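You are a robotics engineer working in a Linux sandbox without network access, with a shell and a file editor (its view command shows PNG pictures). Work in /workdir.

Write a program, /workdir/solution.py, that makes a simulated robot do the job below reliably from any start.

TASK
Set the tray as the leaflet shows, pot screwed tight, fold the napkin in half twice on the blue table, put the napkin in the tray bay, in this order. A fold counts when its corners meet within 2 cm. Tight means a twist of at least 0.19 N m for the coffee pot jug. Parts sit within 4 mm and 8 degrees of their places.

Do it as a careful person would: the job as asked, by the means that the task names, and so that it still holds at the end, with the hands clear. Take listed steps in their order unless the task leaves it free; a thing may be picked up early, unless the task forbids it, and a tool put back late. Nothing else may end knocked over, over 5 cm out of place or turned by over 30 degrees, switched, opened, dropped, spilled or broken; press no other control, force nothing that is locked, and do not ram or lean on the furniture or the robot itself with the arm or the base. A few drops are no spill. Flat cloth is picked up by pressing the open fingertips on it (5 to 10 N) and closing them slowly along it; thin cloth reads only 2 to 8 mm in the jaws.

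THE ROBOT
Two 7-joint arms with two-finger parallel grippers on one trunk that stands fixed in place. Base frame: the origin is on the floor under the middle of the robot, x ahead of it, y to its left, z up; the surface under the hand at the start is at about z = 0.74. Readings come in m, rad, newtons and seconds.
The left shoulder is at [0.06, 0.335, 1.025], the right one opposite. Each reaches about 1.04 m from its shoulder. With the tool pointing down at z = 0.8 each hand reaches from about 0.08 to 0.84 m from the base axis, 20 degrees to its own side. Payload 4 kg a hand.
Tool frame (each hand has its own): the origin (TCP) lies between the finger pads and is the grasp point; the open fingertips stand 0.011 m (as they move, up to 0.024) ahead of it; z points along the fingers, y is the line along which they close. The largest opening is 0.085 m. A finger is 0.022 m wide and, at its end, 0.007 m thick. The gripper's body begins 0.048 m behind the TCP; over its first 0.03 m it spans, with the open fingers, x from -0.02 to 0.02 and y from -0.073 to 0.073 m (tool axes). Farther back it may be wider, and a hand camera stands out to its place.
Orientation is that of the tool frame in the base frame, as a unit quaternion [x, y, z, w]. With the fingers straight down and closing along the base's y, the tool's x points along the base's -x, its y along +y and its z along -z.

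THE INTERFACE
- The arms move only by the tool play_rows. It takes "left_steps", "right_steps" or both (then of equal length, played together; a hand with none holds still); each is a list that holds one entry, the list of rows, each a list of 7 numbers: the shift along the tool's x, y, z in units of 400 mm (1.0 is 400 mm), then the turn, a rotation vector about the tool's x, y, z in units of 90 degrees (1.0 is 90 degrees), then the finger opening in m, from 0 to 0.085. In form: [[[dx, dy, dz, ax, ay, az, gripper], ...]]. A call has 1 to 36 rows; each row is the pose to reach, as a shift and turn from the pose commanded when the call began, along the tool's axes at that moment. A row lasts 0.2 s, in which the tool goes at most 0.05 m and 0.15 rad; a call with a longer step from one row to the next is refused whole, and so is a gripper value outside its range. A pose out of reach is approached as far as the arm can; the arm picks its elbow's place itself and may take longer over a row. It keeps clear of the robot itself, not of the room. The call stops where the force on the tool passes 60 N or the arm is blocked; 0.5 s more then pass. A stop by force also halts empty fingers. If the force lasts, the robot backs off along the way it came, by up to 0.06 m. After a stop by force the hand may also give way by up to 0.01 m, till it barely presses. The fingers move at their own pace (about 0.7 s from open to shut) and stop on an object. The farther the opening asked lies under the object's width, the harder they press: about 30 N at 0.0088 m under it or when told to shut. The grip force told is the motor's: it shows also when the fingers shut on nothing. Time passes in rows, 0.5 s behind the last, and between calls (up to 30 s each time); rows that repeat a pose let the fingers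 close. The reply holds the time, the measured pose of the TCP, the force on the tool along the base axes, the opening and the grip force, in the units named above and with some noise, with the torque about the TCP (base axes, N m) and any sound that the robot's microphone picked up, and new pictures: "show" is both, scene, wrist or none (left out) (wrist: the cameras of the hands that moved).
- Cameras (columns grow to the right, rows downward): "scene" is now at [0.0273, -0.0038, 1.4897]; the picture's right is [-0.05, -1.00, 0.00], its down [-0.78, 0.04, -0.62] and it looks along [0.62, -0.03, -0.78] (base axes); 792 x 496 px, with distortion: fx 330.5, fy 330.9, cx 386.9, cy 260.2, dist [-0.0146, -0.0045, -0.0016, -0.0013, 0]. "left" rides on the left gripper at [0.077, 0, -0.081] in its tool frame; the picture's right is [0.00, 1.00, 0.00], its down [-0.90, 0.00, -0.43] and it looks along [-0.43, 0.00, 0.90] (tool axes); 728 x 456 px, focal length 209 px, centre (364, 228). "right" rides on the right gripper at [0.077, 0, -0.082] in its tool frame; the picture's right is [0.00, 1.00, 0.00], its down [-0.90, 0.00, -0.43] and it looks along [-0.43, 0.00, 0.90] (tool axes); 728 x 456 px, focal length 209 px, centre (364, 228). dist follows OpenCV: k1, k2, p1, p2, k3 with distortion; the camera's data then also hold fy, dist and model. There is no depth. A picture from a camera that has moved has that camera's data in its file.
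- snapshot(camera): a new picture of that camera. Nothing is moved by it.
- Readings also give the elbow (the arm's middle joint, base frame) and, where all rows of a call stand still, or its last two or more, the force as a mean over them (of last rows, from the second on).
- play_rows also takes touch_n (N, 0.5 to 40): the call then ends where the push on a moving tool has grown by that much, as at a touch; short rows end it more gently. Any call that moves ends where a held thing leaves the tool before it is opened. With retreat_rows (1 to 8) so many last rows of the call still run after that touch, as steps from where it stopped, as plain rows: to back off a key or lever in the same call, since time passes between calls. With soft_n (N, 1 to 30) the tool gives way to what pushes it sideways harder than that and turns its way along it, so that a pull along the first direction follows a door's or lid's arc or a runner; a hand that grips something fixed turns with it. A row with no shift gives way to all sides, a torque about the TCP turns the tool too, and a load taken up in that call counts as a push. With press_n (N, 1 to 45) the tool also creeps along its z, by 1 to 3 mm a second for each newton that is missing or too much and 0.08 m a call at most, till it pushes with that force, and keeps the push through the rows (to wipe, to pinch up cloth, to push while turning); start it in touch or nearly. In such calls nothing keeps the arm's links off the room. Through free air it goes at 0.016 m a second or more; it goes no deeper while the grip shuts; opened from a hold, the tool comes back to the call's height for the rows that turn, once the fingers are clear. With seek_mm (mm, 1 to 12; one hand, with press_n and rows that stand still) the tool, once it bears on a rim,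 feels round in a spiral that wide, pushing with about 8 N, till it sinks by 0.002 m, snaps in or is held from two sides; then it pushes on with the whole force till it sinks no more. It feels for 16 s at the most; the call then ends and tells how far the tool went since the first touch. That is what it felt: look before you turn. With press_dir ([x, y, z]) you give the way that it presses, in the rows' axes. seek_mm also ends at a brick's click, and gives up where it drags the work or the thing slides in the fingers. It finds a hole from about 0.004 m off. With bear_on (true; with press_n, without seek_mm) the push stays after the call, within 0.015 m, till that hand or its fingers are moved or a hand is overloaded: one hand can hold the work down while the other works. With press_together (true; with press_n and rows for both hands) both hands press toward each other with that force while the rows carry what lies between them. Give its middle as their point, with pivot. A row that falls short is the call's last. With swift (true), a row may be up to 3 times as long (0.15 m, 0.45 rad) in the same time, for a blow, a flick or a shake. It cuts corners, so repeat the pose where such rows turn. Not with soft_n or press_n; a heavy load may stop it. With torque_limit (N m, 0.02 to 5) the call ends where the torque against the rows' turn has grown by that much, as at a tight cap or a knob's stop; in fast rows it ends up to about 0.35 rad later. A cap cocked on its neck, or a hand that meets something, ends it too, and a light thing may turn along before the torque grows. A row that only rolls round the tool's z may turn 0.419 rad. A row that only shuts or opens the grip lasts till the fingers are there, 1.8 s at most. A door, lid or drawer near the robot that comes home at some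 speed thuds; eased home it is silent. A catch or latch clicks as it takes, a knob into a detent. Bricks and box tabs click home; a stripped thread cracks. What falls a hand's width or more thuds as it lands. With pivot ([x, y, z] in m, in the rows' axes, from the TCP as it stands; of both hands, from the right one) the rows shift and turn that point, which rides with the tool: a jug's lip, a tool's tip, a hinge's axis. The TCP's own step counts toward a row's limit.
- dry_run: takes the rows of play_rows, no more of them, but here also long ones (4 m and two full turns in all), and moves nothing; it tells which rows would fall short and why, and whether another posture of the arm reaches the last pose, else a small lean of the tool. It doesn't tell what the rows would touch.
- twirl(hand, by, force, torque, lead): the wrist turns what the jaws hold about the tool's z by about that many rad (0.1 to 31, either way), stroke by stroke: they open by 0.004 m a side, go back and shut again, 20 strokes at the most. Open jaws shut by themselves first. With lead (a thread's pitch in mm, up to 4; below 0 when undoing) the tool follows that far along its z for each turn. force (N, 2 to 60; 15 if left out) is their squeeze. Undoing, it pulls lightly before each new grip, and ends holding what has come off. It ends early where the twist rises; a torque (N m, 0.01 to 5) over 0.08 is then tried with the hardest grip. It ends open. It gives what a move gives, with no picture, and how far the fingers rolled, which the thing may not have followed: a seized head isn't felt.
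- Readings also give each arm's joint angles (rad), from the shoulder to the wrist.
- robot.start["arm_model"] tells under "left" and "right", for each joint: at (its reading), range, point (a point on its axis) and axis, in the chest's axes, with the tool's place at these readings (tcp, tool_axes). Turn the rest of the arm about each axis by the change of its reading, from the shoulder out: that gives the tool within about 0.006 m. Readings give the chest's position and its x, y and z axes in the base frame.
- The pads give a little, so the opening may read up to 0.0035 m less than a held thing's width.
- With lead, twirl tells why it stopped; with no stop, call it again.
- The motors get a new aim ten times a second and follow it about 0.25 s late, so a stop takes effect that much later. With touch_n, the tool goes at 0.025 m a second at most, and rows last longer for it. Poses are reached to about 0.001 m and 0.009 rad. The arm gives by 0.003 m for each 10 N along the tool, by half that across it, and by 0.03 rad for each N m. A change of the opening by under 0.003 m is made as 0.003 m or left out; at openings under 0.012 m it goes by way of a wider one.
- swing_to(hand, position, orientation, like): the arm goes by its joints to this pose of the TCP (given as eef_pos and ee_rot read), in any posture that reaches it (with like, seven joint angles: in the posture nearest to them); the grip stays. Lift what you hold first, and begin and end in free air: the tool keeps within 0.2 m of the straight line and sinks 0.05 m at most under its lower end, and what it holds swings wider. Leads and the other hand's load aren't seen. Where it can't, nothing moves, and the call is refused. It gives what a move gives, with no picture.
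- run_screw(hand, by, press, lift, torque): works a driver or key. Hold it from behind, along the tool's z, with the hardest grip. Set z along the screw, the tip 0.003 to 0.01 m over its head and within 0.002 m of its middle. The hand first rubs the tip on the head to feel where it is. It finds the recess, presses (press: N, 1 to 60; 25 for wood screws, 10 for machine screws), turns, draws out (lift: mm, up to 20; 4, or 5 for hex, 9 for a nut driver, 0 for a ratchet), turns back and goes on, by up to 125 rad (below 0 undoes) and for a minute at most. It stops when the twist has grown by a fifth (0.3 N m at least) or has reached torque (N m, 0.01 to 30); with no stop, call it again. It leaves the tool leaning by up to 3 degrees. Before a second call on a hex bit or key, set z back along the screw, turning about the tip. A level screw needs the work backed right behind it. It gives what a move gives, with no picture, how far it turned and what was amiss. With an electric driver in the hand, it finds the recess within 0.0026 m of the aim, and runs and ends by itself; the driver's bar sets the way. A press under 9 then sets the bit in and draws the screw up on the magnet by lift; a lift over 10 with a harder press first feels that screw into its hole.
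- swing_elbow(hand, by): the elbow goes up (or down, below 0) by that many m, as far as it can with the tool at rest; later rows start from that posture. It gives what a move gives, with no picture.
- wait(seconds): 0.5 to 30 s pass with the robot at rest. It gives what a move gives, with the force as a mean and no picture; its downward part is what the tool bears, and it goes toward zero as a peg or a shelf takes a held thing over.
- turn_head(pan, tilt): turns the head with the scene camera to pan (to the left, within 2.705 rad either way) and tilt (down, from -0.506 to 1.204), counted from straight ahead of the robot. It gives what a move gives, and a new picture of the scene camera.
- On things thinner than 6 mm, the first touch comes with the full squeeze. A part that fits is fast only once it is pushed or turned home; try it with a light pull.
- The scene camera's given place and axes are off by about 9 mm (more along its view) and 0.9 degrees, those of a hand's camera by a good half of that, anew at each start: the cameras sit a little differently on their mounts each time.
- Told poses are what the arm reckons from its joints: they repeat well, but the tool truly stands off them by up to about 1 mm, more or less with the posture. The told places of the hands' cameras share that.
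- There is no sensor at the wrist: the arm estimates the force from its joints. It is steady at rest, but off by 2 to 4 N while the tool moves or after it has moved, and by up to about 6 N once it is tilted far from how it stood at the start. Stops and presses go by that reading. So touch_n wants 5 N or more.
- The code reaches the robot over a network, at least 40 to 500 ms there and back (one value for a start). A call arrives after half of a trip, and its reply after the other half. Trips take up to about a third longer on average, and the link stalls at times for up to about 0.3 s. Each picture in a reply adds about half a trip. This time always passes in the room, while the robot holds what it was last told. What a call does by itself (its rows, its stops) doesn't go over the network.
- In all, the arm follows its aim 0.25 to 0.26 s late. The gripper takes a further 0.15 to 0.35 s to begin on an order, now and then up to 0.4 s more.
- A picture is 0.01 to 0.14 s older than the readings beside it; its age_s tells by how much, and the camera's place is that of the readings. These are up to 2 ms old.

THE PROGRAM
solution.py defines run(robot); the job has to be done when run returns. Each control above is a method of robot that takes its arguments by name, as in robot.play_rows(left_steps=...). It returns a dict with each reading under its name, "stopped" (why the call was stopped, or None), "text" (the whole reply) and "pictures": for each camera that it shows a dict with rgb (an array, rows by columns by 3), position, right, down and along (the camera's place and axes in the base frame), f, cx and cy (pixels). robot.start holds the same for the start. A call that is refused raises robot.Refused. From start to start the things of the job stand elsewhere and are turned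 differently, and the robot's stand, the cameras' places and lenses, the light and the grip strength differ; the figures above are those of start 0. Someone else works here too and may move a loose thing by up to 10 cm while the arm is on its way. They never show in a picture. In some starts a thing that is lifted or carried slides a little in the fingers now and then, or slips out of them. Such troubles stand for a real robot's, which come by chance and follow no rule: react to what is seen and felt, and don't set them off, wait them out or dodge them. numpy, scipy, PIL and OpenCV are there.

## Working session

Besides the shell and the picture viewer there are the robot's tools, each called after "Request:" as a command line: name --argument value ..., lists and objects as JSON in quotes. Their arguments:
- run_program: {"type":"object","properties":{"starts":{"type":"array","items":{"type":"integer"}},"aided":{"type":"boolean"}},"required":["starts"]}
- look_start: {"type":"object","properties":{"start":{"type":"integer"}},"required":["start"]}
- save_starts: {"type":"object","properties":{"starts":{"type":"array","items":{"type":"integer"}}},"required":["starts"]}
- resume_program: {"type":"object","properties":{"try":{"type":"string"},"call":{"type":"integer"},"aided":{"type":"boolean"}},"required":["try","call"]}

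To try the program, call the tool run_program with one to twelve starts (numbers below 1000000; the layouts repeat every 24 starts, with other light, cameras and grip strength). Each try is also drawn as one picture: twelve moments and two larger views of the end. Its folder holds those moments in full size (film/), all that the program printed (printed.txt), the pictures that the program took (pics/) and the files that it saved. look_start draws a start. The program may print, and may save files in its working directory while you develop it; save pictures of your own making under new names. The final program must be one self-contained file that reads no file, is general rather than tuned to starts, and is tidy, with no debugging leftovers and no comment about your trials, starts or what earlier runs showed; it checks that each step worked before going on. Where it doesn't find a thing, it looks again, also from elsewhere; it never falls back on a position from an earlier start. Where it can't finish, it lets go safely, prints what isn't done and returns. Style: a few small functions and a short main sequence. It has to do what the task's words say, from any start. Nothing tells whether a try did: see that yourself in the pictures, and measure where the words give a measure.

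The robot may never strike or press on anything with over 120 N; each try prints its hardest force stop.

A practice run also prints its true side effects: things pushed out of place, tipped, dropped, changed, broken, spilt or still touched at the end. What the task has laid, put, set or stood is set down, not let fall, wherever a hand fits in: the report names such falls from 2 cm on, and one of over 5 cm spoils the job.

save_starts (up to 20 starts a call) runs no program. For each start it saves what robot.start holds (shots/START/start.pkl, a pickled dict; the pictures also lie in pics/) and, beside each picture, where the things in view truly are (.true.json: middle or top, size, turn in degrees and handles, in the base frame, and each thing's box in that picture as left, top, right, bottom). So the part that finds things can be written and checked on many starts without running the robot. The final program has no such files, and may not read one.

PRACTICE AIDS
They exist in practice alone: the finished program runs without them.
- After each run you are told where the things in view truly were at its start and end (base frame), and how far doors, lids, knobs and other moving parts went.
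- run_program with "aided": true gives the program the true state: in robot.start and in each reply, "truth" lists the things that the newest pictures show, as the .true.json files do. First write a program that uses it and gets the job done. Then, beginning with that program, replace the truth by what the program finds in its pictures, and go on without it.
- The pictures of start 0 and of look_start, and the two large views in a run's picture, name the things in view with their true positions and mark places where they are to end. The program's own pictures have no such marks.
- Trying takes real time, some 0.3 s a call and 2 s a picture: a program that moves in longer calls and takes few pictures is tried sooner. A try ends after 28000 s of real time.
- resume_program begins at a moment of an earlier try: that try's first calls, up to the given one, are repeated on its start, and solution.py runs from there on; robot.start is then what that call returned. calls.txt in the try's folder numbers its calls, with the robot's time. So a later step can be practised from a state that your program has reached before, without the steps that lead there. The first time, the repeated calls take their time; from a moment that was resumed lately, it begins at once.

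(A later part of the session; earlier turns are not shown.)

View /workdir/v/m.png

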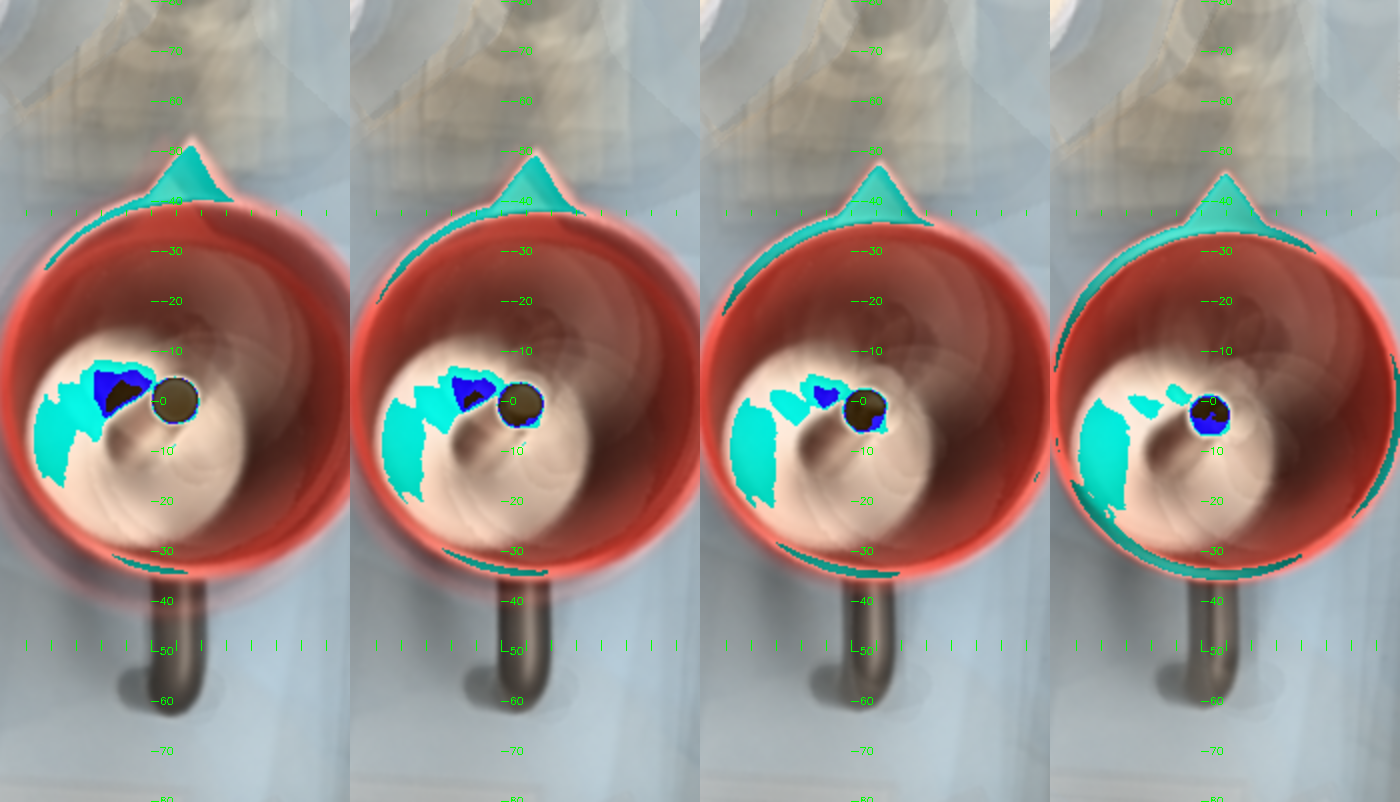

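```bash
cd /workdir; ls src dev; wc -l src/*; cat src/a_base.py src/b_kinds.py
```

```text
dev:
base.py
c0.py
c1.py
c2.py
c3.py
c4.py
c5.py
c6.py
c7.py
c7lib.py
c8.py
ds.py
e1.py
e2.py
e3.py
e4.py
e5.py
geo.py
k0.py
k1.py
k2.py
k3.py
k4.py
k5.py
k6.py
k7.py
k8.py
k9.py
kin.py
m2.py
m3.py
meas.py
mont.py
off.py
p1.py
p10.py
p11.py
p12.py
p13.py
p14.py
p15.py
p1b.py
p2.py
p2b.py
p3.py
p3b.py
p4.py
p5.py
p5b.py
p6.py
p7.py
p8.py
p9.py
pm.py
tab.py
tab2.py
tab3.py

src:
a_base.py
b_kinds.py
c_tray.py
d_view.py
x_aided.py
  146 src/a_base.py
   42 src/b_kinds.py
  217 src/c_tray.py
  213 src/d_view.py
   77 src/x_aided.py
  695 total
"""Sets the coffee tray, folds the napkin twice and lays it in the tray's bay.

Lengths are in metres and angles in radians, in the robot's base frame.
"""
import copy
import warnings
from collections import namedtuple

import cv2
import numpy as np
from scipy import ndimage, signal
from scipy.optimize import least_squares
from scipy.spatial.transform import Rotation

warnings.filterwarnings("ignore", "All-NaN")

X, Y, UP = np.eye(3)
TABLE = 0.74
OPEN = 0.085


class Failed(Exception):
    """A step could not be done."""


# ---------------------------------------------------------------- geometry

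def norm(v):
    return np.linalg.norm(v, axis=-1)


def unit(v):
    return v / norm(v)[..., None]


def level(p, z=0.0):
    """The point above or below p at the height z."""
    return np.array([p[0], p[1], z])


def toward(angle):
    """The level unit vector (or vectors) with this bearing."""
    return np.stack([np.cos(angle), np.sin(angle), 0.0 * angle], -1)


def bearing(v):
    return np.arctan2(v[1], v[0])


def wrap(angle, period=2 * np.pi):
    return (angle + period / 2) % period - period / 2


def turn(vector):
    return Rotation.from_rotvec(vector).as_matrix()


def turn_between(a, b):
    return Rotation.from_matrix(b @ a.T).as_rotvec()


def frame(camera, lean):
    """Tool axes: fingers down with the camera toward `camera`, then tipped toward `lean` by its length."""
    x = unit(level(camera))
    return turn(np.cross(lean, UP)) @ np.column_stack([x, np.cross(x, UP), -UP])


def facing(heading, lean):
    """Tool axes with the camera on top and the fingers tipped toward the heading."""
    return frame(toward(heading), lean * toward(heading))


def tip_reach(opening):
    """How far the fingertips stand ahead of the TCP."""
    return np.sqrt(0.057 ** 2 - max(opening / 2 - 0.0063, 0) ** 2) - 0.033


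# ---------------------------------------------------------------- arms

class Arm:
    """One arm with its latest readings: p and R are the tool's place and axes."""

    def __init__(self, robot, name):
        self.robot, self.name = robot, name
        self.side = 1 if name == "left" else -1
        self.shoulder = np.array([0.06, 0.335 * self.side, 1.025])
        self.shift, self.twist = np.zeros((2, 3))
        self.grip = OPEN
        self.read(robot.start)

    def read(self, reply):
        self.p = np.array(reply[self.name + "_eef_pos"])
        self.R = Rotation.from_quat(reply[self.name + "_ee_rot"]).as_matrix()
        self.width = reply[self.name + "_gripper_width"]
        self.force = np.array(reply[self.name + "_wrist_force"])
        self.torque = np.array(reply[self.name + "_torque"])
        return reply

    @property
    def tip(self):
        return self.p + self.R[:, 2] * tip_reach(self.width)

    def row(self, p, R, grip):
        shift, spin = self.R.T @ (p - self.p), self.R.T @ turn_between(self.R, R)
        return [*(shift / 0.4).tolist(), *(spin / (np.pi / 2)).tolist(), float(grip)]

    def reaches(self, p, R):
        wrist = p - 0.31 * R[:, 2]
        return 0.29 < norm(wrist - self.shoulder) < 0.722 and wrist[0] > 0.27

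    def go(self, p=None, R=None, grip=None, **options):
        pose = (self.p if p is None else p, self.R if R is None else R, self.grip if grip is None else grip)
        return move({self: [pose]}, **options)

    def swing(self, p, R, like):
        """Goes by the joints to a pose in free air, in the posture nearest to `like`."""
        for _ in range(4):
            try:
                return self.read(self.robot.swing_to(hand=self.name, position=p.tolist(), like=like,
                                                     orientation=Rotation.from_matrix(R).as_quat().tolist()))
            except self.robot.Refused:
                self.go(self.p + 0.02 * UP, turn(0.3 * self.side * UP) @ self.R)
        raise Failed(f"the {self.name} arm finds no way to its next pose")


def move(paths, step=0.04, swivel=0.13, **options):
    """Plays a list of (place, axes, opening) for each arm, together. True unless it was stopped."""
    arms, poses = list(paths), [[(arm.p, arm.R, arm.grip) for arm in paths]]
    for goals in zip(*paths.values()):
        legs = [(p, q - p, R, turn_between(R, S), grip) for (p, R, _), (q, S, grip) in zip(poses[-1], goals)]
        count = 1 + int(max(max(norm(shift) / step, norm(spin) / swivel) for _, shift, _, spin, _ in legs))
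        for share in np.arange(1, count + 1) / count:
            poses.append([(p + shift * share, turn(spin * share) @ R, grip) for p, shift, R, spin, grip in legs])
    for first in range(1, len(poses), 36):
        batch = poses[first:first + 36]
        rows = {arm.name + "_steps": [[arm.row(*pose[i]) for pose in batch]] for i, arm in enumerate(arms)}
        reply = arms[0].robot.play_rows(**rows, **options)
        for arm, pose in zip(arms, batch[-1]):
            arm.read(reply)
            arm.grip = pose[2]
        short = max(norm(arm.p - pose[0]) for arm, pose in zip(arms, batch[-1])) > 0.008
        if reply["stopped"] or (short and "press_n" not in options):
            return False
    return True


# ---------------------------------------------------------------- the things

# A part's size; the width, the height of the pads' lowest corner, the squeeze and the least lean of its grip;
# the heights it may stand at; its circular edges (radius, height in mm) and how far they show in grey;
# a circle on it and that circle's tint (brightness, redness and blueness, as logs against the table's).
Kind = namedtuple("Kind", "name radius height width low squeeze lean stands circles grey patch tint")
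KINDS = [
    Kind("boiler", 0.036, 0.064, 0.054, 0.0435, 0.010, 0.3, [0.74],
         [(20.8, 64), (23.5, 64), (27, 56), (35, 12), (19.8, 4)], 1.0, (8, 64), (-0.7, 0.24, -0.24)),
    Kind("funnel", 0.023, 0.049, 0.046, 0.0435, 0.005, 0.2, [0.7545, 0.74],
         [(16.6, 49), (23, 49)], 1.0, (8, 49), (-0.5, 0.41, -0.26)),
    Kind("gasket", 0.023, 0.006, 0.046, 0.001, 0.005, 0.2, [0.759, 0.74],
         [(22.8, 6), (22.8, 2), (16.8, 6)], 1.0, (8, 6), (0.41, 0.19, -0.17)),
    Kind("jug", 0.037, 0.070, 0.073, 0.055, 0.010, 0.2, [0.74],
         [(35, 70), (33.6, 70), (36, 70), (27, 21), (4.5, 58)], 0.4, (28, 70), (-1.15, 1.37, -0.31)),
    Kind("pot lid", 0.036, 0.034, 0.016, 0.019, 0.010, 0.2, [0.74],
         [(36, 8), (9, 31.5), (7, 34.5)], 1.0, (28, 10), (-0.03, 0.23, -0.2)),
    Kind("sugar bowl", 0.025, 0.036, 0.050, 0.012, 0.006, 0.3, [0.74],
         [(19.5, 36), (23, 36), (19.5, 27), (24.5, 26)], 0.0, (8, 30), (0.47, 0.2, -0.18)),
    Kind("bowl lid", 0.023, 0.030, 0.016, 0.017, 0.008, 0.3, [0.74],
         [(23, 8.5), (8.5, 27), (5, 30)], 0.4, (19, 10), (-0.14, -0.13, 0.22)),
    Kind("cup", 0.025, 0.044, 0.049, 0.028, 0.006, 0.3, [0.74],
         [(24.8, 44), (21, 44), (13.5, 4)], 1.0, (8, 44), (-0.18, 0.25, -0.24)),
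]
RINGS = np.array([[0.0525, 0.1375, 0], [0.068, 0.063, 0], [-0.0615, 0.148, 0], [-0.0615, 0.068, 0]])
TRAY_FLOOR = 0.7455
HEADINGS = np.radians(np.arange(-110, 111, 10))
SURVEY = [
    [(0.45, 0.45, 1.00, 0.3, 0.25), (0.45, -0.50, 1.00, -0.3, 0.25)],
    [(0.45, 0.35, 1.00, -0.9, 0.1), (0.45, -0.15, 1.00, 0.0, 0.2)],
    [(0.62, 0.42, 0.98, 0.0, 0.5), (0.62, -0.05, 0.98, 0.9, 0.45)],
    [(0.62, 0.25, 0.98, -0.7, 0.45), (0.64, -0.28, 0.95, 0.0, 0.5)],
    [(0.50, 0.45, 0.97, 0.8, 0.2), (0.58, -0.33, 0.97, -0.8, 0.1)],
]
POSTURE = [-0.3, 0.8, -1.0, 1.5, 0.8, 1.0, -0.7]


class Part:
    def __init__(self, kind, foot, handle=None):
        self.kind, self.foot, self.handle = kind, foot, handle
```

```bash
cd /workdir; cat src/c_tray.py
```

```text
# ---------------------------------------------------------------- planning

def hand_points(opening):
    """Points that fill the gripper, its camera and the wrist, in the tool frame."""
    pad, tip = opening * 500, tip_reach(opening) * 1000
    boxes = [(-11, 11, pad, pad + 7, tip - 6, tip), (-11, 11, pad, pad + 13, tip - 37, tip - 6),
             (-17, 17, pad, pad + 32, -48, tip - 37), (-20, 20, 0, pad / 3 + 61, -78, -48),
             (-55, 92, 0, 25, -110, -78), (-38, 38, 0, 60, -110, -78), (-45, 85, 0, 45, -180, -150)]
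    grids = [np.meshgrid(*(np.linspace(a, b, 2 + int((b - a) / 16)) for a, b in zip(box[::2], box[1::2])))
             for box in boxes]
    half = np.concatenate([np.reshape(grid, (3, -1)).T for grid in grids]) / 1000
    return np.concatenate([half, half * [1, -1, 1]])


def clearance(points, posts):
    """The least gap between points and upright posts (x, y, radius, top), up to 0.012."""
    across = norm(points[:, None, :2] - posts[:, :2]) - posts[:, 2]
    return min(0.012, np.maximum(across, points[:, None, 2] - posts[:, 3]).min())


def grip_pose(kind, foot, heading, lean):
    """The tool's pose when it holds a part whose foot is at `foot`."""
    R = facing(heading, lean)
    height = kind.low + 0.008 * np.cos(lean) + 0.011 * np.sin(lean)
    return foot + height * UP - R[:, 2] * (tip_reach(kind.width) - 0.008), R


def rate_grip(arm, kind, foot, heading, lean, posts, gap):
    """How good a grip is: in reach also when raised, clear of other things, and not far from straight ahead."""
    p, R = grip_pose(kind, foot, heading, lean)
    if not (arm.reaches(p, R) and arm.reaches(p + 0.05 * UP, R)):
        return -1.0
    room = clearance(p + hand_points(min(OPEN, kind.width + gap)) @ R.T, posts)
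    return room - 0.002 * abs(heading - bearing(foot - arm.shoulder))


def clear_of_handle(heading, handle):
    """Whether jaws that close across the heading miss the jug's handle and spout."""
    return handle is None or abs(wrap(handle - heading, np.pi)) < 0.9


def plan_grips(arm, part, goal, posts):
    """The lean, and the headings for picking up and for setting down, that leave the most room."""
    plans = []
    for lean in np.arange(part.kind.lean, 1.05, 0.1):
        pick = max((rate_grip(arm, part.kind, part.foot, h, lean, posts, 0.02), h)
                   for h in HEADINGS if clear_of_handle(h, part.handle))
        put = max((rate_grip(arm, part.kind, goal, h, lean, posts, 0.012), h) for h in HEADINGS)
        plans.append((pick[0] + put[0] + min(pick[0], put[0]) - 0.015 * lean, lean, pick[1], put[1]))
    if max(plans)[0] < -0.5:
        raise Failed(f"the {part.kind.name} is out of reach")
    return max(plans)[1:]


def lowest_clear(points, posts, gap):
    """How far points must be raised to pass the table and the posts by `gap`."""
    posts = posts[norm(posts[:, :2] - points[:, :2].mean(0)) < 0.25]
    over = norm(points[:, None, :2] - posts[:, :2]) < posts[:, 2] + 0.011
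    return (np.where(over, posts[:, 3], TABLE).max(1, initial=TABLE) - points[:, 2]).max() + gap


def travel(arm, p, R, grip, posts, load=None):
    """Takes the hand to a pose clear of the posts; with a load (points in the tool frame), low and slowly."""
    body = hand_points(max(arm.width, grip))
    body, gap, step = (body, 0.035, 0.04) if load is None else (np.r_[body, load], 0.012, 0.025)
    spin, across = turn_between(arm.R, R), toward(bearing(p - arm.p) + np.pi / 2)
    shares = np.linspace(0, 1, 3 + int(max(norm(p - arm.p) / (0.7 * step), norm(spin) / 0.12)))
    axes, ways = [turn(spin * share) @ arm.R for share in shares], []
    for bow in (0, 0.05, -0.05, 0.1, -0.1, 0.16, -0.16):
        for wave in (0, 0.04, -0.04):
            aside = bow * np.sin(np.pi * shares) + wave * np.sin(2 * np.pi * shares)
            track = arm.p + np.outer(shares, p - arm.p) + np.outer(aside, across)
            track[:, 0] = np.maximum(track[:, 0], min(arm.p[0], p[0], 0.55))
            need = np.array([lowest_clear(level(q) + body @ S.T, posts, gap) for q, S in zip(track, axes)])
            keep = [0, -1] if load is not None else slice(None)
            need[keep] = np.maximum(need[keep], track[keep, 2])
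            need = ndimage.maximum_filter1d(need, 3)
            track[:, 2] = (need - 1.5 * norm(track[:, None, :2] - track[:, :2])).max(1)
            cost = track[:, 2].mean() + 0.2 * norm(np.diff(track, axis=0)).sum()
            ways.append((cost + sum(not arm.reaches(q, S) for q, S in zip(track, axes)), track))
    track = min(ways, key=lambda way: way[0])[1]
    if load is not None: log('carry', arm.p, 'heights', ' '.join(str(int(1e3 * (z + (load @ arm.R.T)[:, 2].min() - TABLE))) for z in track[:, 2]))
    return move({arm: [(q, S, grip) for q, S in zip([*track, p], axes + [R])]}, step=step)


# ---------------------------------------------------------------- setting the tray

def pick_up(arm, table, part, goal):
    """Grips the part where it is seen just before. Returns the lean and the heading for setting it down."""
    kind = part.kind
    for _ in range(5):
        lean, heading, put_heading = plan_grips(arm, part, goal, table.posts(part))
        p, R = grip_pose(kind, part.foot, heading, lean)
        travel(arm, p + 0.05 * UP, R, min(OPEN, kind.width + 0.02), table.posts())
        if table.find(arm, part) > 0.012:
            continue
        p, R = grip_pose(kind, part.foot, heading, lean)
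        arm.go(p + 0.02 * UP, R, step=0.015)
        if arm.go(p, R, step=0.006, touch_n=8):
            arm.go(grip=kind.width - kind.squeeze)
            log('grip', kind.name, 'lean', lean, 'h', heading, put_heading, 'w', arm.width - kind.width)
            if abs(arm.width - kind.width + 0.001) < 0.004:
                return lean, put_heading
        arm.go(grip=min(OPEN, kind.width + 0.02))
        arm.go(arm.p + 0.05 * UP)
    raise Failed(f"the {kind.name} could not be gripped")


def lower(arm, p, R):
    """Lowers the held part till it touches. Returns how far above p that was."""
    arm.go(p + 0.009 * UP, R, step=0.01, touch_n=8)
    arm.go(p - 0.004 * UP, R, step=0.0025, touch_n=5)
    return arm.p[2] - p[2]


def release(arm, kind):
    opening = min(OPEN, kind.width + 0.012)
    move({arm: [(arm.p, arm.R, opening), (arm.p + 0.05 * UP, arm.R, opening)]}, step=0.02)


def set_part(arm, table, part, seat):
    """Brings a part to its seat, a function that gives the place of its foot, and checks that it sits there."""
    kind = part.kind
    for _ in range(4):
        lean, heading = pick_up(arm, table, part, seat())
        if part.handle is not None:
            part.handle += heading - bearing(arm.R[:, 0])
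        load = (part.foot + kind.radius * toward(np.arange(12) * np.pi / 6) - arm.p) @ arm.R
        p, R = grip_pose(kind, seat(), heading, lean)
        if not travel(arm, p + 0.018 * UP, R, arm.grip, table.posts(part), load) and arm.width < kind.width - 0.0045:
            table.lost(arm, part)
            continue
        offset = table.find_held(arm, part)
        high = lower(arm, arm.p + seat() - part.foot, arm.R)
        log('down', kind.name, 'high', high, 'F', arm.force)
        release(arm, kind)
        part.foot = seat()
        table.find(arm, part)
        log('off', kind.name, part.foot - seat())
        if norm((part.foot - seat()) * [1, 1, 0.6]) < 0.003:
            return
    raise Failed(f"the {kind.name} is not in its place")


def stroke_range(arm, jug, posts):
    """The least lean at which the hand can sweep about a right angle around the jug, and the ends of that sweep."""
    ahead = bearing(jug.foot - arm.shoulder)
    for lean in np.arange(0, 0.75, 0.05):
        sweep = 0.0
        while sweep < 1.2 and all(arm.reaches(p + 0.025 * UP, R) for p, R in (
                grip_pose(jug.kind, jug.foot, ahead + side * (sweep + 0.05), lean) for side in (1, -1))):
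            sweep += 0.05
        if sweep > 0.85:
            return lean, ahead - sweep, ahead + sweep
    raise Failed("the pot is out of reach")


def spin_jug(arm, jug, angle, posts, sink=0.0, deep=0.0, **options):
    """Turns the jug about its axis by an angle, stroke by stroke, gripping between its handle and spout."""
    lean, least, most = stroke_range(arm, jug, posts)
    way = np.sign(angle)
    start, stop = (least, most) if way > 0 else (most, least)

    def at(heading, rise, grip):
        return (*grip_pose(jug.kind, jug.foot + rise * UP, heading, lean), grip)

    while abs(angle) > 0.02:
        heading = next(h for h in np.linspace(start, stop, 50) if clear_of_handle(h, jug.handle))
        by = way * min(abs(angle), abs(stop - heading))
        back = [at(h, 0.025, OPEN) for h in np.linspace(bearing(arm.R[:, 0]), heading, 12)]
        move({arm: back + [at(heading, -deep, OPEN)]}, step=0.03)
        arm.go(grip=0.0 if deep else jug.kind.width - jug.kind.squeeze)
        w = arm.width
        if deep:
            arm.go(press_n=options['press_n'], press_dir=(-UP @ arm.R).tolist())
            options['press_dir'] = (-UP @ arm.R).tolist()
            log('pressed', arm.force, arm.torque, arm.p - at(heading, -deep, 0)[0], arm.width)
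            deep = at(heading, 0, 0)[0][2] - arm.p[2]
        shares = np.linspace(0, 1, 2 + int(abs(by) / (0.06 if deep else 0.125)))[1:]
        ok = move({arm: [at(heading + by * s, sink * by * s - deep, arm.grip) for s in shares]}, **options)
        log('stroke', lean, heading, by, ok, 'w', w, 'F', arm.force, 'T', arm.torque)
        jug.handle, jug.foot, angle = jug.handle + by, jug.foot + sink * by * UP, angle - by
        move({arm: [(arm.p, arm.R, OPEN), (arm.p + (0.025 + deep) * UP, arm.R, OPEN)]}, step=0.03)


def screw_jug(arm, table, jug):
    posts = table.posts(jug)
    spin_jug(arm, jug, -4 * np.pi + 0.3, posts, sink=0.003 / (2 * np.pi))
    table.find(arm, jug)
    spin_jug(arm, jug, -0.85, posts, deep=DEEP, press_n=PRESS)
    table.find(arm, jug)


def point_handle(arm, table, jug, direction):
    lean, least, most = stroke_range(arm, jug, table.posts(jug))
    travel(arm, *grip_pose(jug.kind, jug.foot + 0.05 * UP, (least + most) / 2, lean), OPEN, table.posts())
    table.find(arm, jug)
    spin_jug(arm, jug, wrap(direction - jug.handle), table.posts(jug))
    table.find(arm, jug)


def set_tray(arm, table):
    boiler, funnel, gasket, jug, pot_lid, bowl, bowl_lid, cup, other_cup = table.parts
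    set_part(arm, table, boiler, lambda: table.ring(0))
    set_part(arm, table, funnel, lambda: boiler.foot + 0.016 * UP)
    set_part(arm, table, gasket, lambda: boiler.foot + 0.0635 * UP)
    set_part(arm, table, jug, lambda: boiler.foot + 0.062 * UP)
    if SCREW: screw_jug(arm, table, jug)
    point_handle(arm, table, jug, 0.0)
    set_part(arm, table, pot_lid, lambda: jug.foot + 0.064 * UP)
    set_part(arm, table, bowl, lambda: table.ring(1))
    set_part(arm, table, bowl_lid, lambda: bowl.foot + 0.029 * UP)
    set_part(arm, table, cup, lambda: table.ring(2))
    set_part(arm, table, other_cup, lambda: table.ring(3))
    if SCREW: point_handle(arm, table, jug, -np.pi / 2)
```

```bash
cd /workdir; cat src/d_view.py; cat src/x_aided.py
```

```text
# ---------------------------------------------------------------- pictures

def hand_boxes(opening):
    """Boxes (least and most x, y, z in the tool frame) that fill one half of the gripper, its camera and the wrist."""
    pad, tip = opening * 500, tip_reach(opening) * 1000
    return np.array([(-11, 11, pad, pad + 7, tip - 6, tip), (-11, 11, pad, pad + 13, tip - 37, tip - 6),
                     (-17, 17, pad, pad + 32, -48, tip - 37), (-20, 20, 0, pad / 3 + 61, -78, -48),
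                     (-55, 92, 0, 25, -110, -78), (-38, 38, 0, 60, -110, -78),
                     (-45, 85, 0, 45, -180, -150)]).reshape(-1, 3, 2) / 1000


def lattice(middle, reach, step):
    """Evenly spaced points that lie within `reach` of the middle along each axis."""
    counts = np.floor(np.divide(reach, step) + 1e-6)
    axes = np.meshgrid(*(np.arange(-count, count + 1) for count in counts), indexing="ij")
    return middle + np.stack(axes, -1) * step


def sample(image, pixels):
    """The image's values at pixels of any layout."""
    flat = np.float32(pixels).reshape(-1, 2)
    rows = np.resize(flat, (len(flat) // 4096 + 1, 4096, 2))
    values = cv2.remap(image, rows, None, cv2.INTER_LINEAR).reshape(-1, *image.shape[2:])
    return values[:len(flat)].reshape(*pixels.shape[:-1], *image.shape[2:])


def edges_of(rgb, grey):
    """Edges as complex numbers (in two layers) with twice their direction and a size near 1 along their crests."""
    logs = np.log(rgb + 25)
    smooth = cv2.GaussianBlur(logs - (1 - grey) * logs.mean(2, keepdims=True), (0, 0), 0.9)
    slope = cv2.Sobel(smooth, -1, 1, 0, scale=0.125) + 1j * cv2.Sobel(smooth, -1, 0, 1, scale=0.125)
    crest = cv2.dilate((abs(slope) ** 2).sum(2), np.ones((5, 5)))
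    return np.complex64((slope ** 2).sum(2) / (crest + (0.006 * (1 + grey)) ** 2))[..., None].view(np.float32)


class View:
    """A picture from a hand's camera, doubled in size."""

    def __init__(self, arm):
        picture = arm.robot.snapshot(camera=arm.name)["pictures"][arm.name]
        self.arm, self.p, self.R, self.width = arm, arm.p, arm.R, arm.width
        self.lens = np.array([[picture["f"], 0, picture["cx"] - 0.5],
                              [0, picture["f"], picture["cy"] - 0.5], [0, 0, 0.5]]) + np.outer([0.25, 0.25, 0], UP)
        self.told_eye = np.array(picture["position"])
        self.told_axes = Rotation.from_matrix(np.column_stack([picture[k] for k in ("right", "down", "along")]))
        self.rgb = np.float32(cv2.resize(picture["rgb"], None, fx=2, fy=2, interpolation=cv2.INTER_CUBIC))
        logs = np.log(self.rgb[:520:4, ::4].reshape(-1, 3) + 10)
        blueness = np.where(logs[:, 2] > 4.2, logs[:, 2] - logs[:, 0], -1)
        self.table, self.known_edges = np.median(logs[blueness >= np.quantile(blueness, 0.8)], 0), {}
        self.mask_fingers()

    def mask_fingers(self):
        self.clear = np.ones(self.rgb.shape[:2], np.float32)
        for box in hand_boxes(self.width)[:4]:
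            for half in (1, -1):
                corners = np.reshape(np.meshgrid(*box), (3, -1)).T * [1, half, 1]
                cv2.fillConvexPoly(self.clear, cv2.convexHull(np.int32(self.pixels(self.p + corners @ self.R.T))), 0)
        self.clear = cv2.erode(self.clear, np.ones((9, 9)), borderValue=0)

    def camera(self):
        """The camera's place and its matrix from directions to pixels, set right by what is known of its mount."""
        twist = turn(self.R @ self.arm.twist)
        eye = self.p + twist @ (self.told_eye - self.p + self.R @ self.arm.shift)
        return eye, self.lens @ (twist @ self.told_axes.as_matrix()).T

    def pixels(self, points):
        eye, matrix = self.camera()
        seen = (points - eye) @ matrix.T
        return seen[..., :2] / np.maximum(seen[..., 2:], 0.003)

    def edges(self, grey):
        if grey not in self.known_edges:
            self.known_edges[grey] = edges_of(self.rgb, grey)
        return self.known_edges[grey]

    def tints(self, points):
        """Brightness, redness and blueness at the points, as logs against the table's; NaN where hidden."""
        pixels = self.pixels(points)
        tints = (np.log(sample(self.rgb, pixels) + 10) - self.table) @ [[1 / 3, 1, 0], [1 / 3, -1, -1], [1 / 3, 0, 1]]
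        return np.where(sample(self.clear, pixels)[..., None] > 0.9, tints, np.nan)

    def rays(self, pixels):
        return unit(np.c_[pixels, np.ones(len(pixels))] @ np.linalg.inv(self.camera()[1]).T)


def rate(views, strokes, grey=1.0):
    """How well sets of short strokes (set, stroke, end, xyz) lie on edges in the views, from 0 to 1."""
    total, seen = 0.0, 0.15 * strokes.shape[1]
    for view in views:
        pixels = view.pixels(strokes)
        way, clear = (pixels[:, :, 1] - pixels[:, :, 0]) @ [1, -1j], sample(view.clear, pixels[:, :, 0])
        edges = sample(view.edges(grey), pixels[:, :, 0]) @ [1, 1j]
        total -= (clear * (edges * way ** 2).real / (abs(way) ** 2 + 1e-12)).sum(1)
        seen += clear.sum(1)
    return total / seen


def climb(merit, guesses, spread):
    """The best-rated point near the best of the guesses, and its rating."""
    dice, marks = np.random.default_rng(0), np.concatenate([merit(some) for some in chunks(guesses)])
    for scale in 0.72 ** np.arange(7):
        best = np.argsort(-marks)[:10]
        tries = guesses[best].repeat(15, 0) + dice.normal(size=(15 * len(best), len(spread))) * spread * scale
        guesses, marks = np.r_[guesses[best], tries], np.r_[marks[best], merit(tries)]
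    return guesses[marks.argmax()], marks.max()


def chunks(items):
    return np.array_split(items, len(items) // 2000 + 1)


def strokes_along(corners, count):
    """Short strokes along the lines from corner to corner."""
    starts, ends = np.array(corners[:-1])[:, None, None], np.array(corners[1:])[:, None, None]
    shares = (np.arange(count)[:, None, None] + [[0.5], [0.52]]) / count
    return (starts + shares * (ends - starts)).reshape(-1, 2, 3)


def fit_pads(views, reach):
    """Shifts the camera on its mount till the finger pads lie where the pictures show them."""
    view = copy.copy(views[0])
    view.clear, view.known_edges = np.ones_like(view.clear), {1: np.mean([other.edges(1) for other in views], 0)}
    pad = np.r_[strokes_along([(10.7, 44, -26), (10.7, 49.8, -26)], 8),
                strokes_along([(10.7, 49.8, -24), (10.7, 49.8, 8.3), (10.7, 43.1, 8.3), (-11.3, 43.1, 8.3),
                               (-11.3, 43.1, -24)], 12)] / 1000
    pads = view.p + np.r_[pad, pad * [1, -1, 1]] @ view.R.T
    shift, mark = climb(lambda shifts: rate([view], pads - (shifts @ view.R.T)[:, None, None]),
                     lattice(0, [reach] * 3, [0.001, 0.001, 0.002]).reshape(-1, 3), [0.001] * 3)
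    view.arm.shift = view.arm.shift + shift
    for view in views:
        view.mask_fingers()
    return mark


def shared_spots(views):
    """For each pair of views, the pixels of spots on the table that both show."""
    sift, spots, pairs = cv2.SIFT_create(2500, contrastThreshold=0.008), [], []
    cells = lattice(level(np.mean([view.p for view in views], 0), TABLE), (0.45, 0.5, 0), 0.0012)[:, :, 0]
    for view in views:
        pixels = view.pixels(cells)
        clear = cv2.erode(np.uint8(sample(view.clear, pixels)), np.ones((9, 9)))
        keys, looks = sift.detectAndCompute(np.uint8(sample(view.rgb.mean(2), pixels)), clear)
        places = cv2.KeyPoint_convert(keys) - 0.25
        found = view.pixels(cells[0, 0] + 0.0012 * places @ [Y, X])
        for other, other_places, other_found, other_looks in spots:
            near = np.uint8(norm(places[:, None] - other_places) < 30)
            alike = [two[0] for two in cv2.BFMatcher().knnMatch(looks, other_looks, k=2, mask=near)
                     if len(two) == 2 and two[0].distance < 0.7 * two[1].distance]
            pairs.append((view, found[[m.queryIdx for m in alike]], other, other_found[[m.trainIdx for m in alike]]))
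        spots.append((view, places, found, looks))
    return pairs


def calibrate(views):
    """Finds how the camera sits on its mount: the pads tell its shift, rays that must cross tell its twist."""
    def misses(twist):
        arm.twist, errors = twist, []
        for view, pixels, other, other_pixels in pairs:
            base, ray = unit(other.camera()[0] - view.camera()[0]), other.rays(other_pixels)
            normal = np.cross(base, view.rays(pixels))
            errors.append((normal * ray).sum(1) / np.hypot(norm(normal), norm(np.cross(base, ray))))
        return np.concatenate(errors)

    arm = views[0].arm
    fit_pads(views, 0.02)
    pairs = shared_spots(views)
    for scale in (0.01, 0.003):
        arm.twist = least_squares(misses, arm.twist, loss="cauchy", f_scale=scale, x_scale=0.01).x
        m = fit_pads(views, 0.004)
    return m


# ---------------------------------------------------------------- finding parts

def circle_strokes(circles, count=32):
    angles = np.arange(count)[:, None] * 2 * np.pi / count + [0, 0.02]
    return np.concatenate([radius * toward(angles + i) + z * UP for i, (radius, z) in enumerate(circles)]) / 1000


def circle_votes(views, radius, cells, grey):
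    """For each of the level cells, how well a circle around it shows in the views."""
    edges, seen, cell = 0.0, 1.0, norm(cells[0, 1] - cells[0, 0])
    for view in views:
        pixels = view.pixels(cells)
        clear = sample(view.clear, pixels)
        edges, seen = edges + clear * (edges_of(sample(view.rgb, pixels), grey) @ [1, 1j]), seen + clear
    spokes = lattice(0, [radius + 2 * cell] * 2, cell) @ [1j, 1]
    ring = np.exp(-((abs(spokes) - radius) / cell) ** 2 - 2j * np.angle(spokes))
    return signal.fftconvolve(edges / seen, ring / abs(ring).sum(), "same").real


def tint_at(views, points):
    """The usual tint of these points in the views that show them."""
    tints = np.median([view.tints(points) for view in views], 1)
    return np.nan_to_num(np.nanmedian(tints, 0))


def sightings(views, kind, middle, reach):
    """The most likely places of such a part within reach of the middle, each with its rating."""
    (radius, height), strokes, found = kind.circles[0], circle_strokes(kind.circles), []
    for z in kind.stands:
        cells = lattice(level(middle, z + height / 1000), (*reach, 0), 0.0015)[:, :, 0]
        votes = circle_votes(views, radius / 1000, cells, kind.grey)
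        votes[votes < ndimage.maximum_filter(votes, 15)] = 0
        for cell in cells.reshape(-1, 3)[np.argsort(-votes, None)[:10]]:
            feet = lattice(level(cell, z), (0.002, 0.002, 0), 0.001).reshape(-1, 3)
            marks = rate(views, feet[:, None, None] + strokes, kind.grey)
            foot = feet[marks.argmax()]
            off_tint = tint_at(views, foot + circle_strokes([kind.patch])[:, 0]) - kind.tint
            found.append((marks.max() - 0.6 * norm(off_tint * [0.3, 1, 1]) / (1 + abs(kind.tint[1])), foot, marks.max()))
    return found


import json
DEEP, PRESS, SCREW = 0.022, 18, False
TRUE = dict(zip([k.name for k in KINDS], ['coffee pot boiler', 'coffee funnel', 'filter gasket', 'coffee pot jug', 'coffee pot lid', 'blue sugar bowl', 'sugar bowl lid', 'demitasse']))
REC = []
def fmt(x):
    if isinstance(x, np.ndarray): return '[' + ' '.join(f'{v:.4g}' for v in np.round(x * 1e3 if abs(x).max() < 0.03 else x, 2)) + ']'
    return f'{round(x, 4):.4g}' if isinstance(x, float) else str(x)
def log(*a): open('log.txt', 'a').write(f"{LAST['r']['time']:.0f} " + ' '.join(map(fmt, a)) + '\n')
_move = move
def move(paths, **kw):
    ok = _move(paths, **kw)
    if not ok and 'touch_n' not in kw: print('NOT OK', LAST['r']['time'], [(a.name, np.round(a.p - p[-1][0], 3)) for a, p in paths.items()], LAST['r']['stopped'], [np.round(LAST['r'][a.name + '_joint angles'], 2) for a in paths])
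    return ok
LAST = {}
_read = Arm.read
def read(s, r): LAST['r'] = r; return _read(s, r)
Arm.read = read
def snap(arm, tag):
    r = arm.robot.snapshot(camera=arm.name); REC.append(dict(tag=tag, cam=arm.name, position=list(map(float, r['pictures'][arm.name]['position'])), p=arm.p.tolist(), R=arm.R.tolist(), w=arm.width, truth=r['truth']))
    json.dump(REC, open('rec.json', 'w')); return r['truth']
def tfoot(t):
    p = level(t['centre'], t['centre'][2] - t['size'][2] / 2)
    return p - 0.010 * toward(np.radians(t['yaw'])) if 'jug' in t['name'] else p
class Table:
    def __init__(s, left, right):
        s.parts, T = [], []
        for k, views in enumerate(SURVEY):
            poses = [(np.array(v[:3]), facing(*v[3:]), OPEN) for v in views]
            if k == 0:
                for a, p in zip((left, right), poses): a.swing(*p[:2], POSTURE)
            else: move({left: poses[:1], right: poses[1:]})
            T += snap(left, 'survey') + snap(right, 'survey')
        left.go(np.array([0.42, 0.55, 1.0]), facing(0.3, 0.1))
        for kind in KINDS:
            for t in T:
                if t['name'] == TRUE[kind.name] and not any(p.kind is kind and norm(p.foot - tfoot(t)) < 0.03 for p in s.parts): s.parts.append(Part(kind, tfoot(t), np.radians(t['yaw']) if kind.name == 'jug' else None))
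        g = lambda n: [t for t in T if t['name'] == n][0]
        s.tray = level(g('coffee tray')['centre'], TRAY_FLOOR); t = g('funnel rest'); c, u = level(t['centre']), toward(np.radians(t['yaw']))
        s.fixed = [[*(c - 0.035 * u)[:2], 0.018, 0.779]]
        t = g('coffee tray leaflet'); c, u = level(t['centre']), toward(np.radians(t['yaw'])); n = np.cross(UP, u); log('leaflet', np.round(c - s.tray, 3), t['yaw'])
        s.fixed += [[*(c + a * u + b * n)[:2], 0.03, z] for a in np.linspace(-0.18, 0.18, 10) for b, z in ((-0.065, 0.88), (-0.02, 1.005))]
        s.rim = [[*(s.tray + [a, b, 0])[:2], 0.012, 0.76] for a in (-0.112, 0.112) for b in np.linspace(-0.19, 0.19, 12)] + [[*(s.tray + [a, b, 0])[:2], 0.012, 0.76] for b in (-0.192, 0.192, 0.027) for a in np.linspace(-0.1, 0.1, 7)]
    def ring(s, k): return s.tray + RINGS[k]
    def posts(s, but=None):
        P = list(s.fixed) + s.rim
        for p in s.parts:
            if p is but or (but is not None and norm((p.foot - but.foot)[:2]) < 0.01): continue
            P.append([*p.foot[:2], p.kind.radius, p.foot[2] + p.kind.height])
            if p.handle is not None: P += [[*(p.foot + r * toward(p.handle))[:2], 0.009, p.foot[2] + 0.068] for r in (-0.038, 0.045, 0.058)]
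        return np.array(P)
    def find(s, arm, part, tag='find'):
        T = snap(arm, tag + ' ' + part.kind.name)
        for t in T:
            if t['name'] == 'coffee tray': s.tray = level(t['centre'], TRAY_FLOOR)
        c = [t for t in T if t['name'] == TRUE[part.kind.name]]
        if not c: print('not seen', part.kind.name); return 0
        t = min(c, key=lambda t: norm(tfoot(t) - part.foot)); d = norm(tfoot(t) - part.foot); part.foot = tfoot(t)
        if part.handle is not None:
            log('  handle', round(np.degrees(wrap(part.handle))), t['yaw'], 'boiler', [u['yaw'] for u in T if 'boiler' in u['name']], 'z', part.foot[2].round(4)); part.handle = np.radians(t['yaw'])
        if t.get('tilt'): log('  tilt', part.kind.name, t['tilt'])
        if d > 0.012 and tag == 'find': print('MOVED', part.kind.name, round(d, 3))
        return d
    def lost(s, arm, part):
        p = arm.p.copy(); arm.go(level(arm.p, max(arm.p[2], 0.9)), grip=OPEN); T = [t for t in snap(arm, 'lost') + arm.robot.snapshot(camera='scene')['truth'] if t['name'] == TRUE[part.kind.name]]
        t = min(T, key=lambda t: norm(tfoot(t) - level(p, 0.75))); print('LOST', part.kind.name, 'from', np.round(part.foot, 3), 'hand', np.round(p, 3), 'now', t['centre'], 'tilt', t['tilt'])
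        part.foot = tfoot(t)
        if t['tilt'] > 20: raise Failed('toppled')
    def find_held(s, arm, part):
        lean = np.arccos(-arm.R[2, 2]); p, _ = grip_pose(part.kind, np.zeros(3), bearing(arm.R[:, 0]), lean); part.foot = want = arm.p - p
        s.find(arm, part, 'held'); log('held', part.kind.name, part.foot - want, 'w', arm.width - part.kind.width)
        if norm(part.foot - want) > 0.0025: print('SLID', part.kind.name, np.round((part.foot - want) * 1e3, 1))
def run(robot):
    left, right = Arm(robot, 'left'), Arm(robot, 'right')
    table = Table(left, right)
    try: set_tray(right, table)
    except Failed as e: print('FAILED', e)
    right.go(right.p + 0.03 * UP - 0.1 * X); snap(right, 'end')
```

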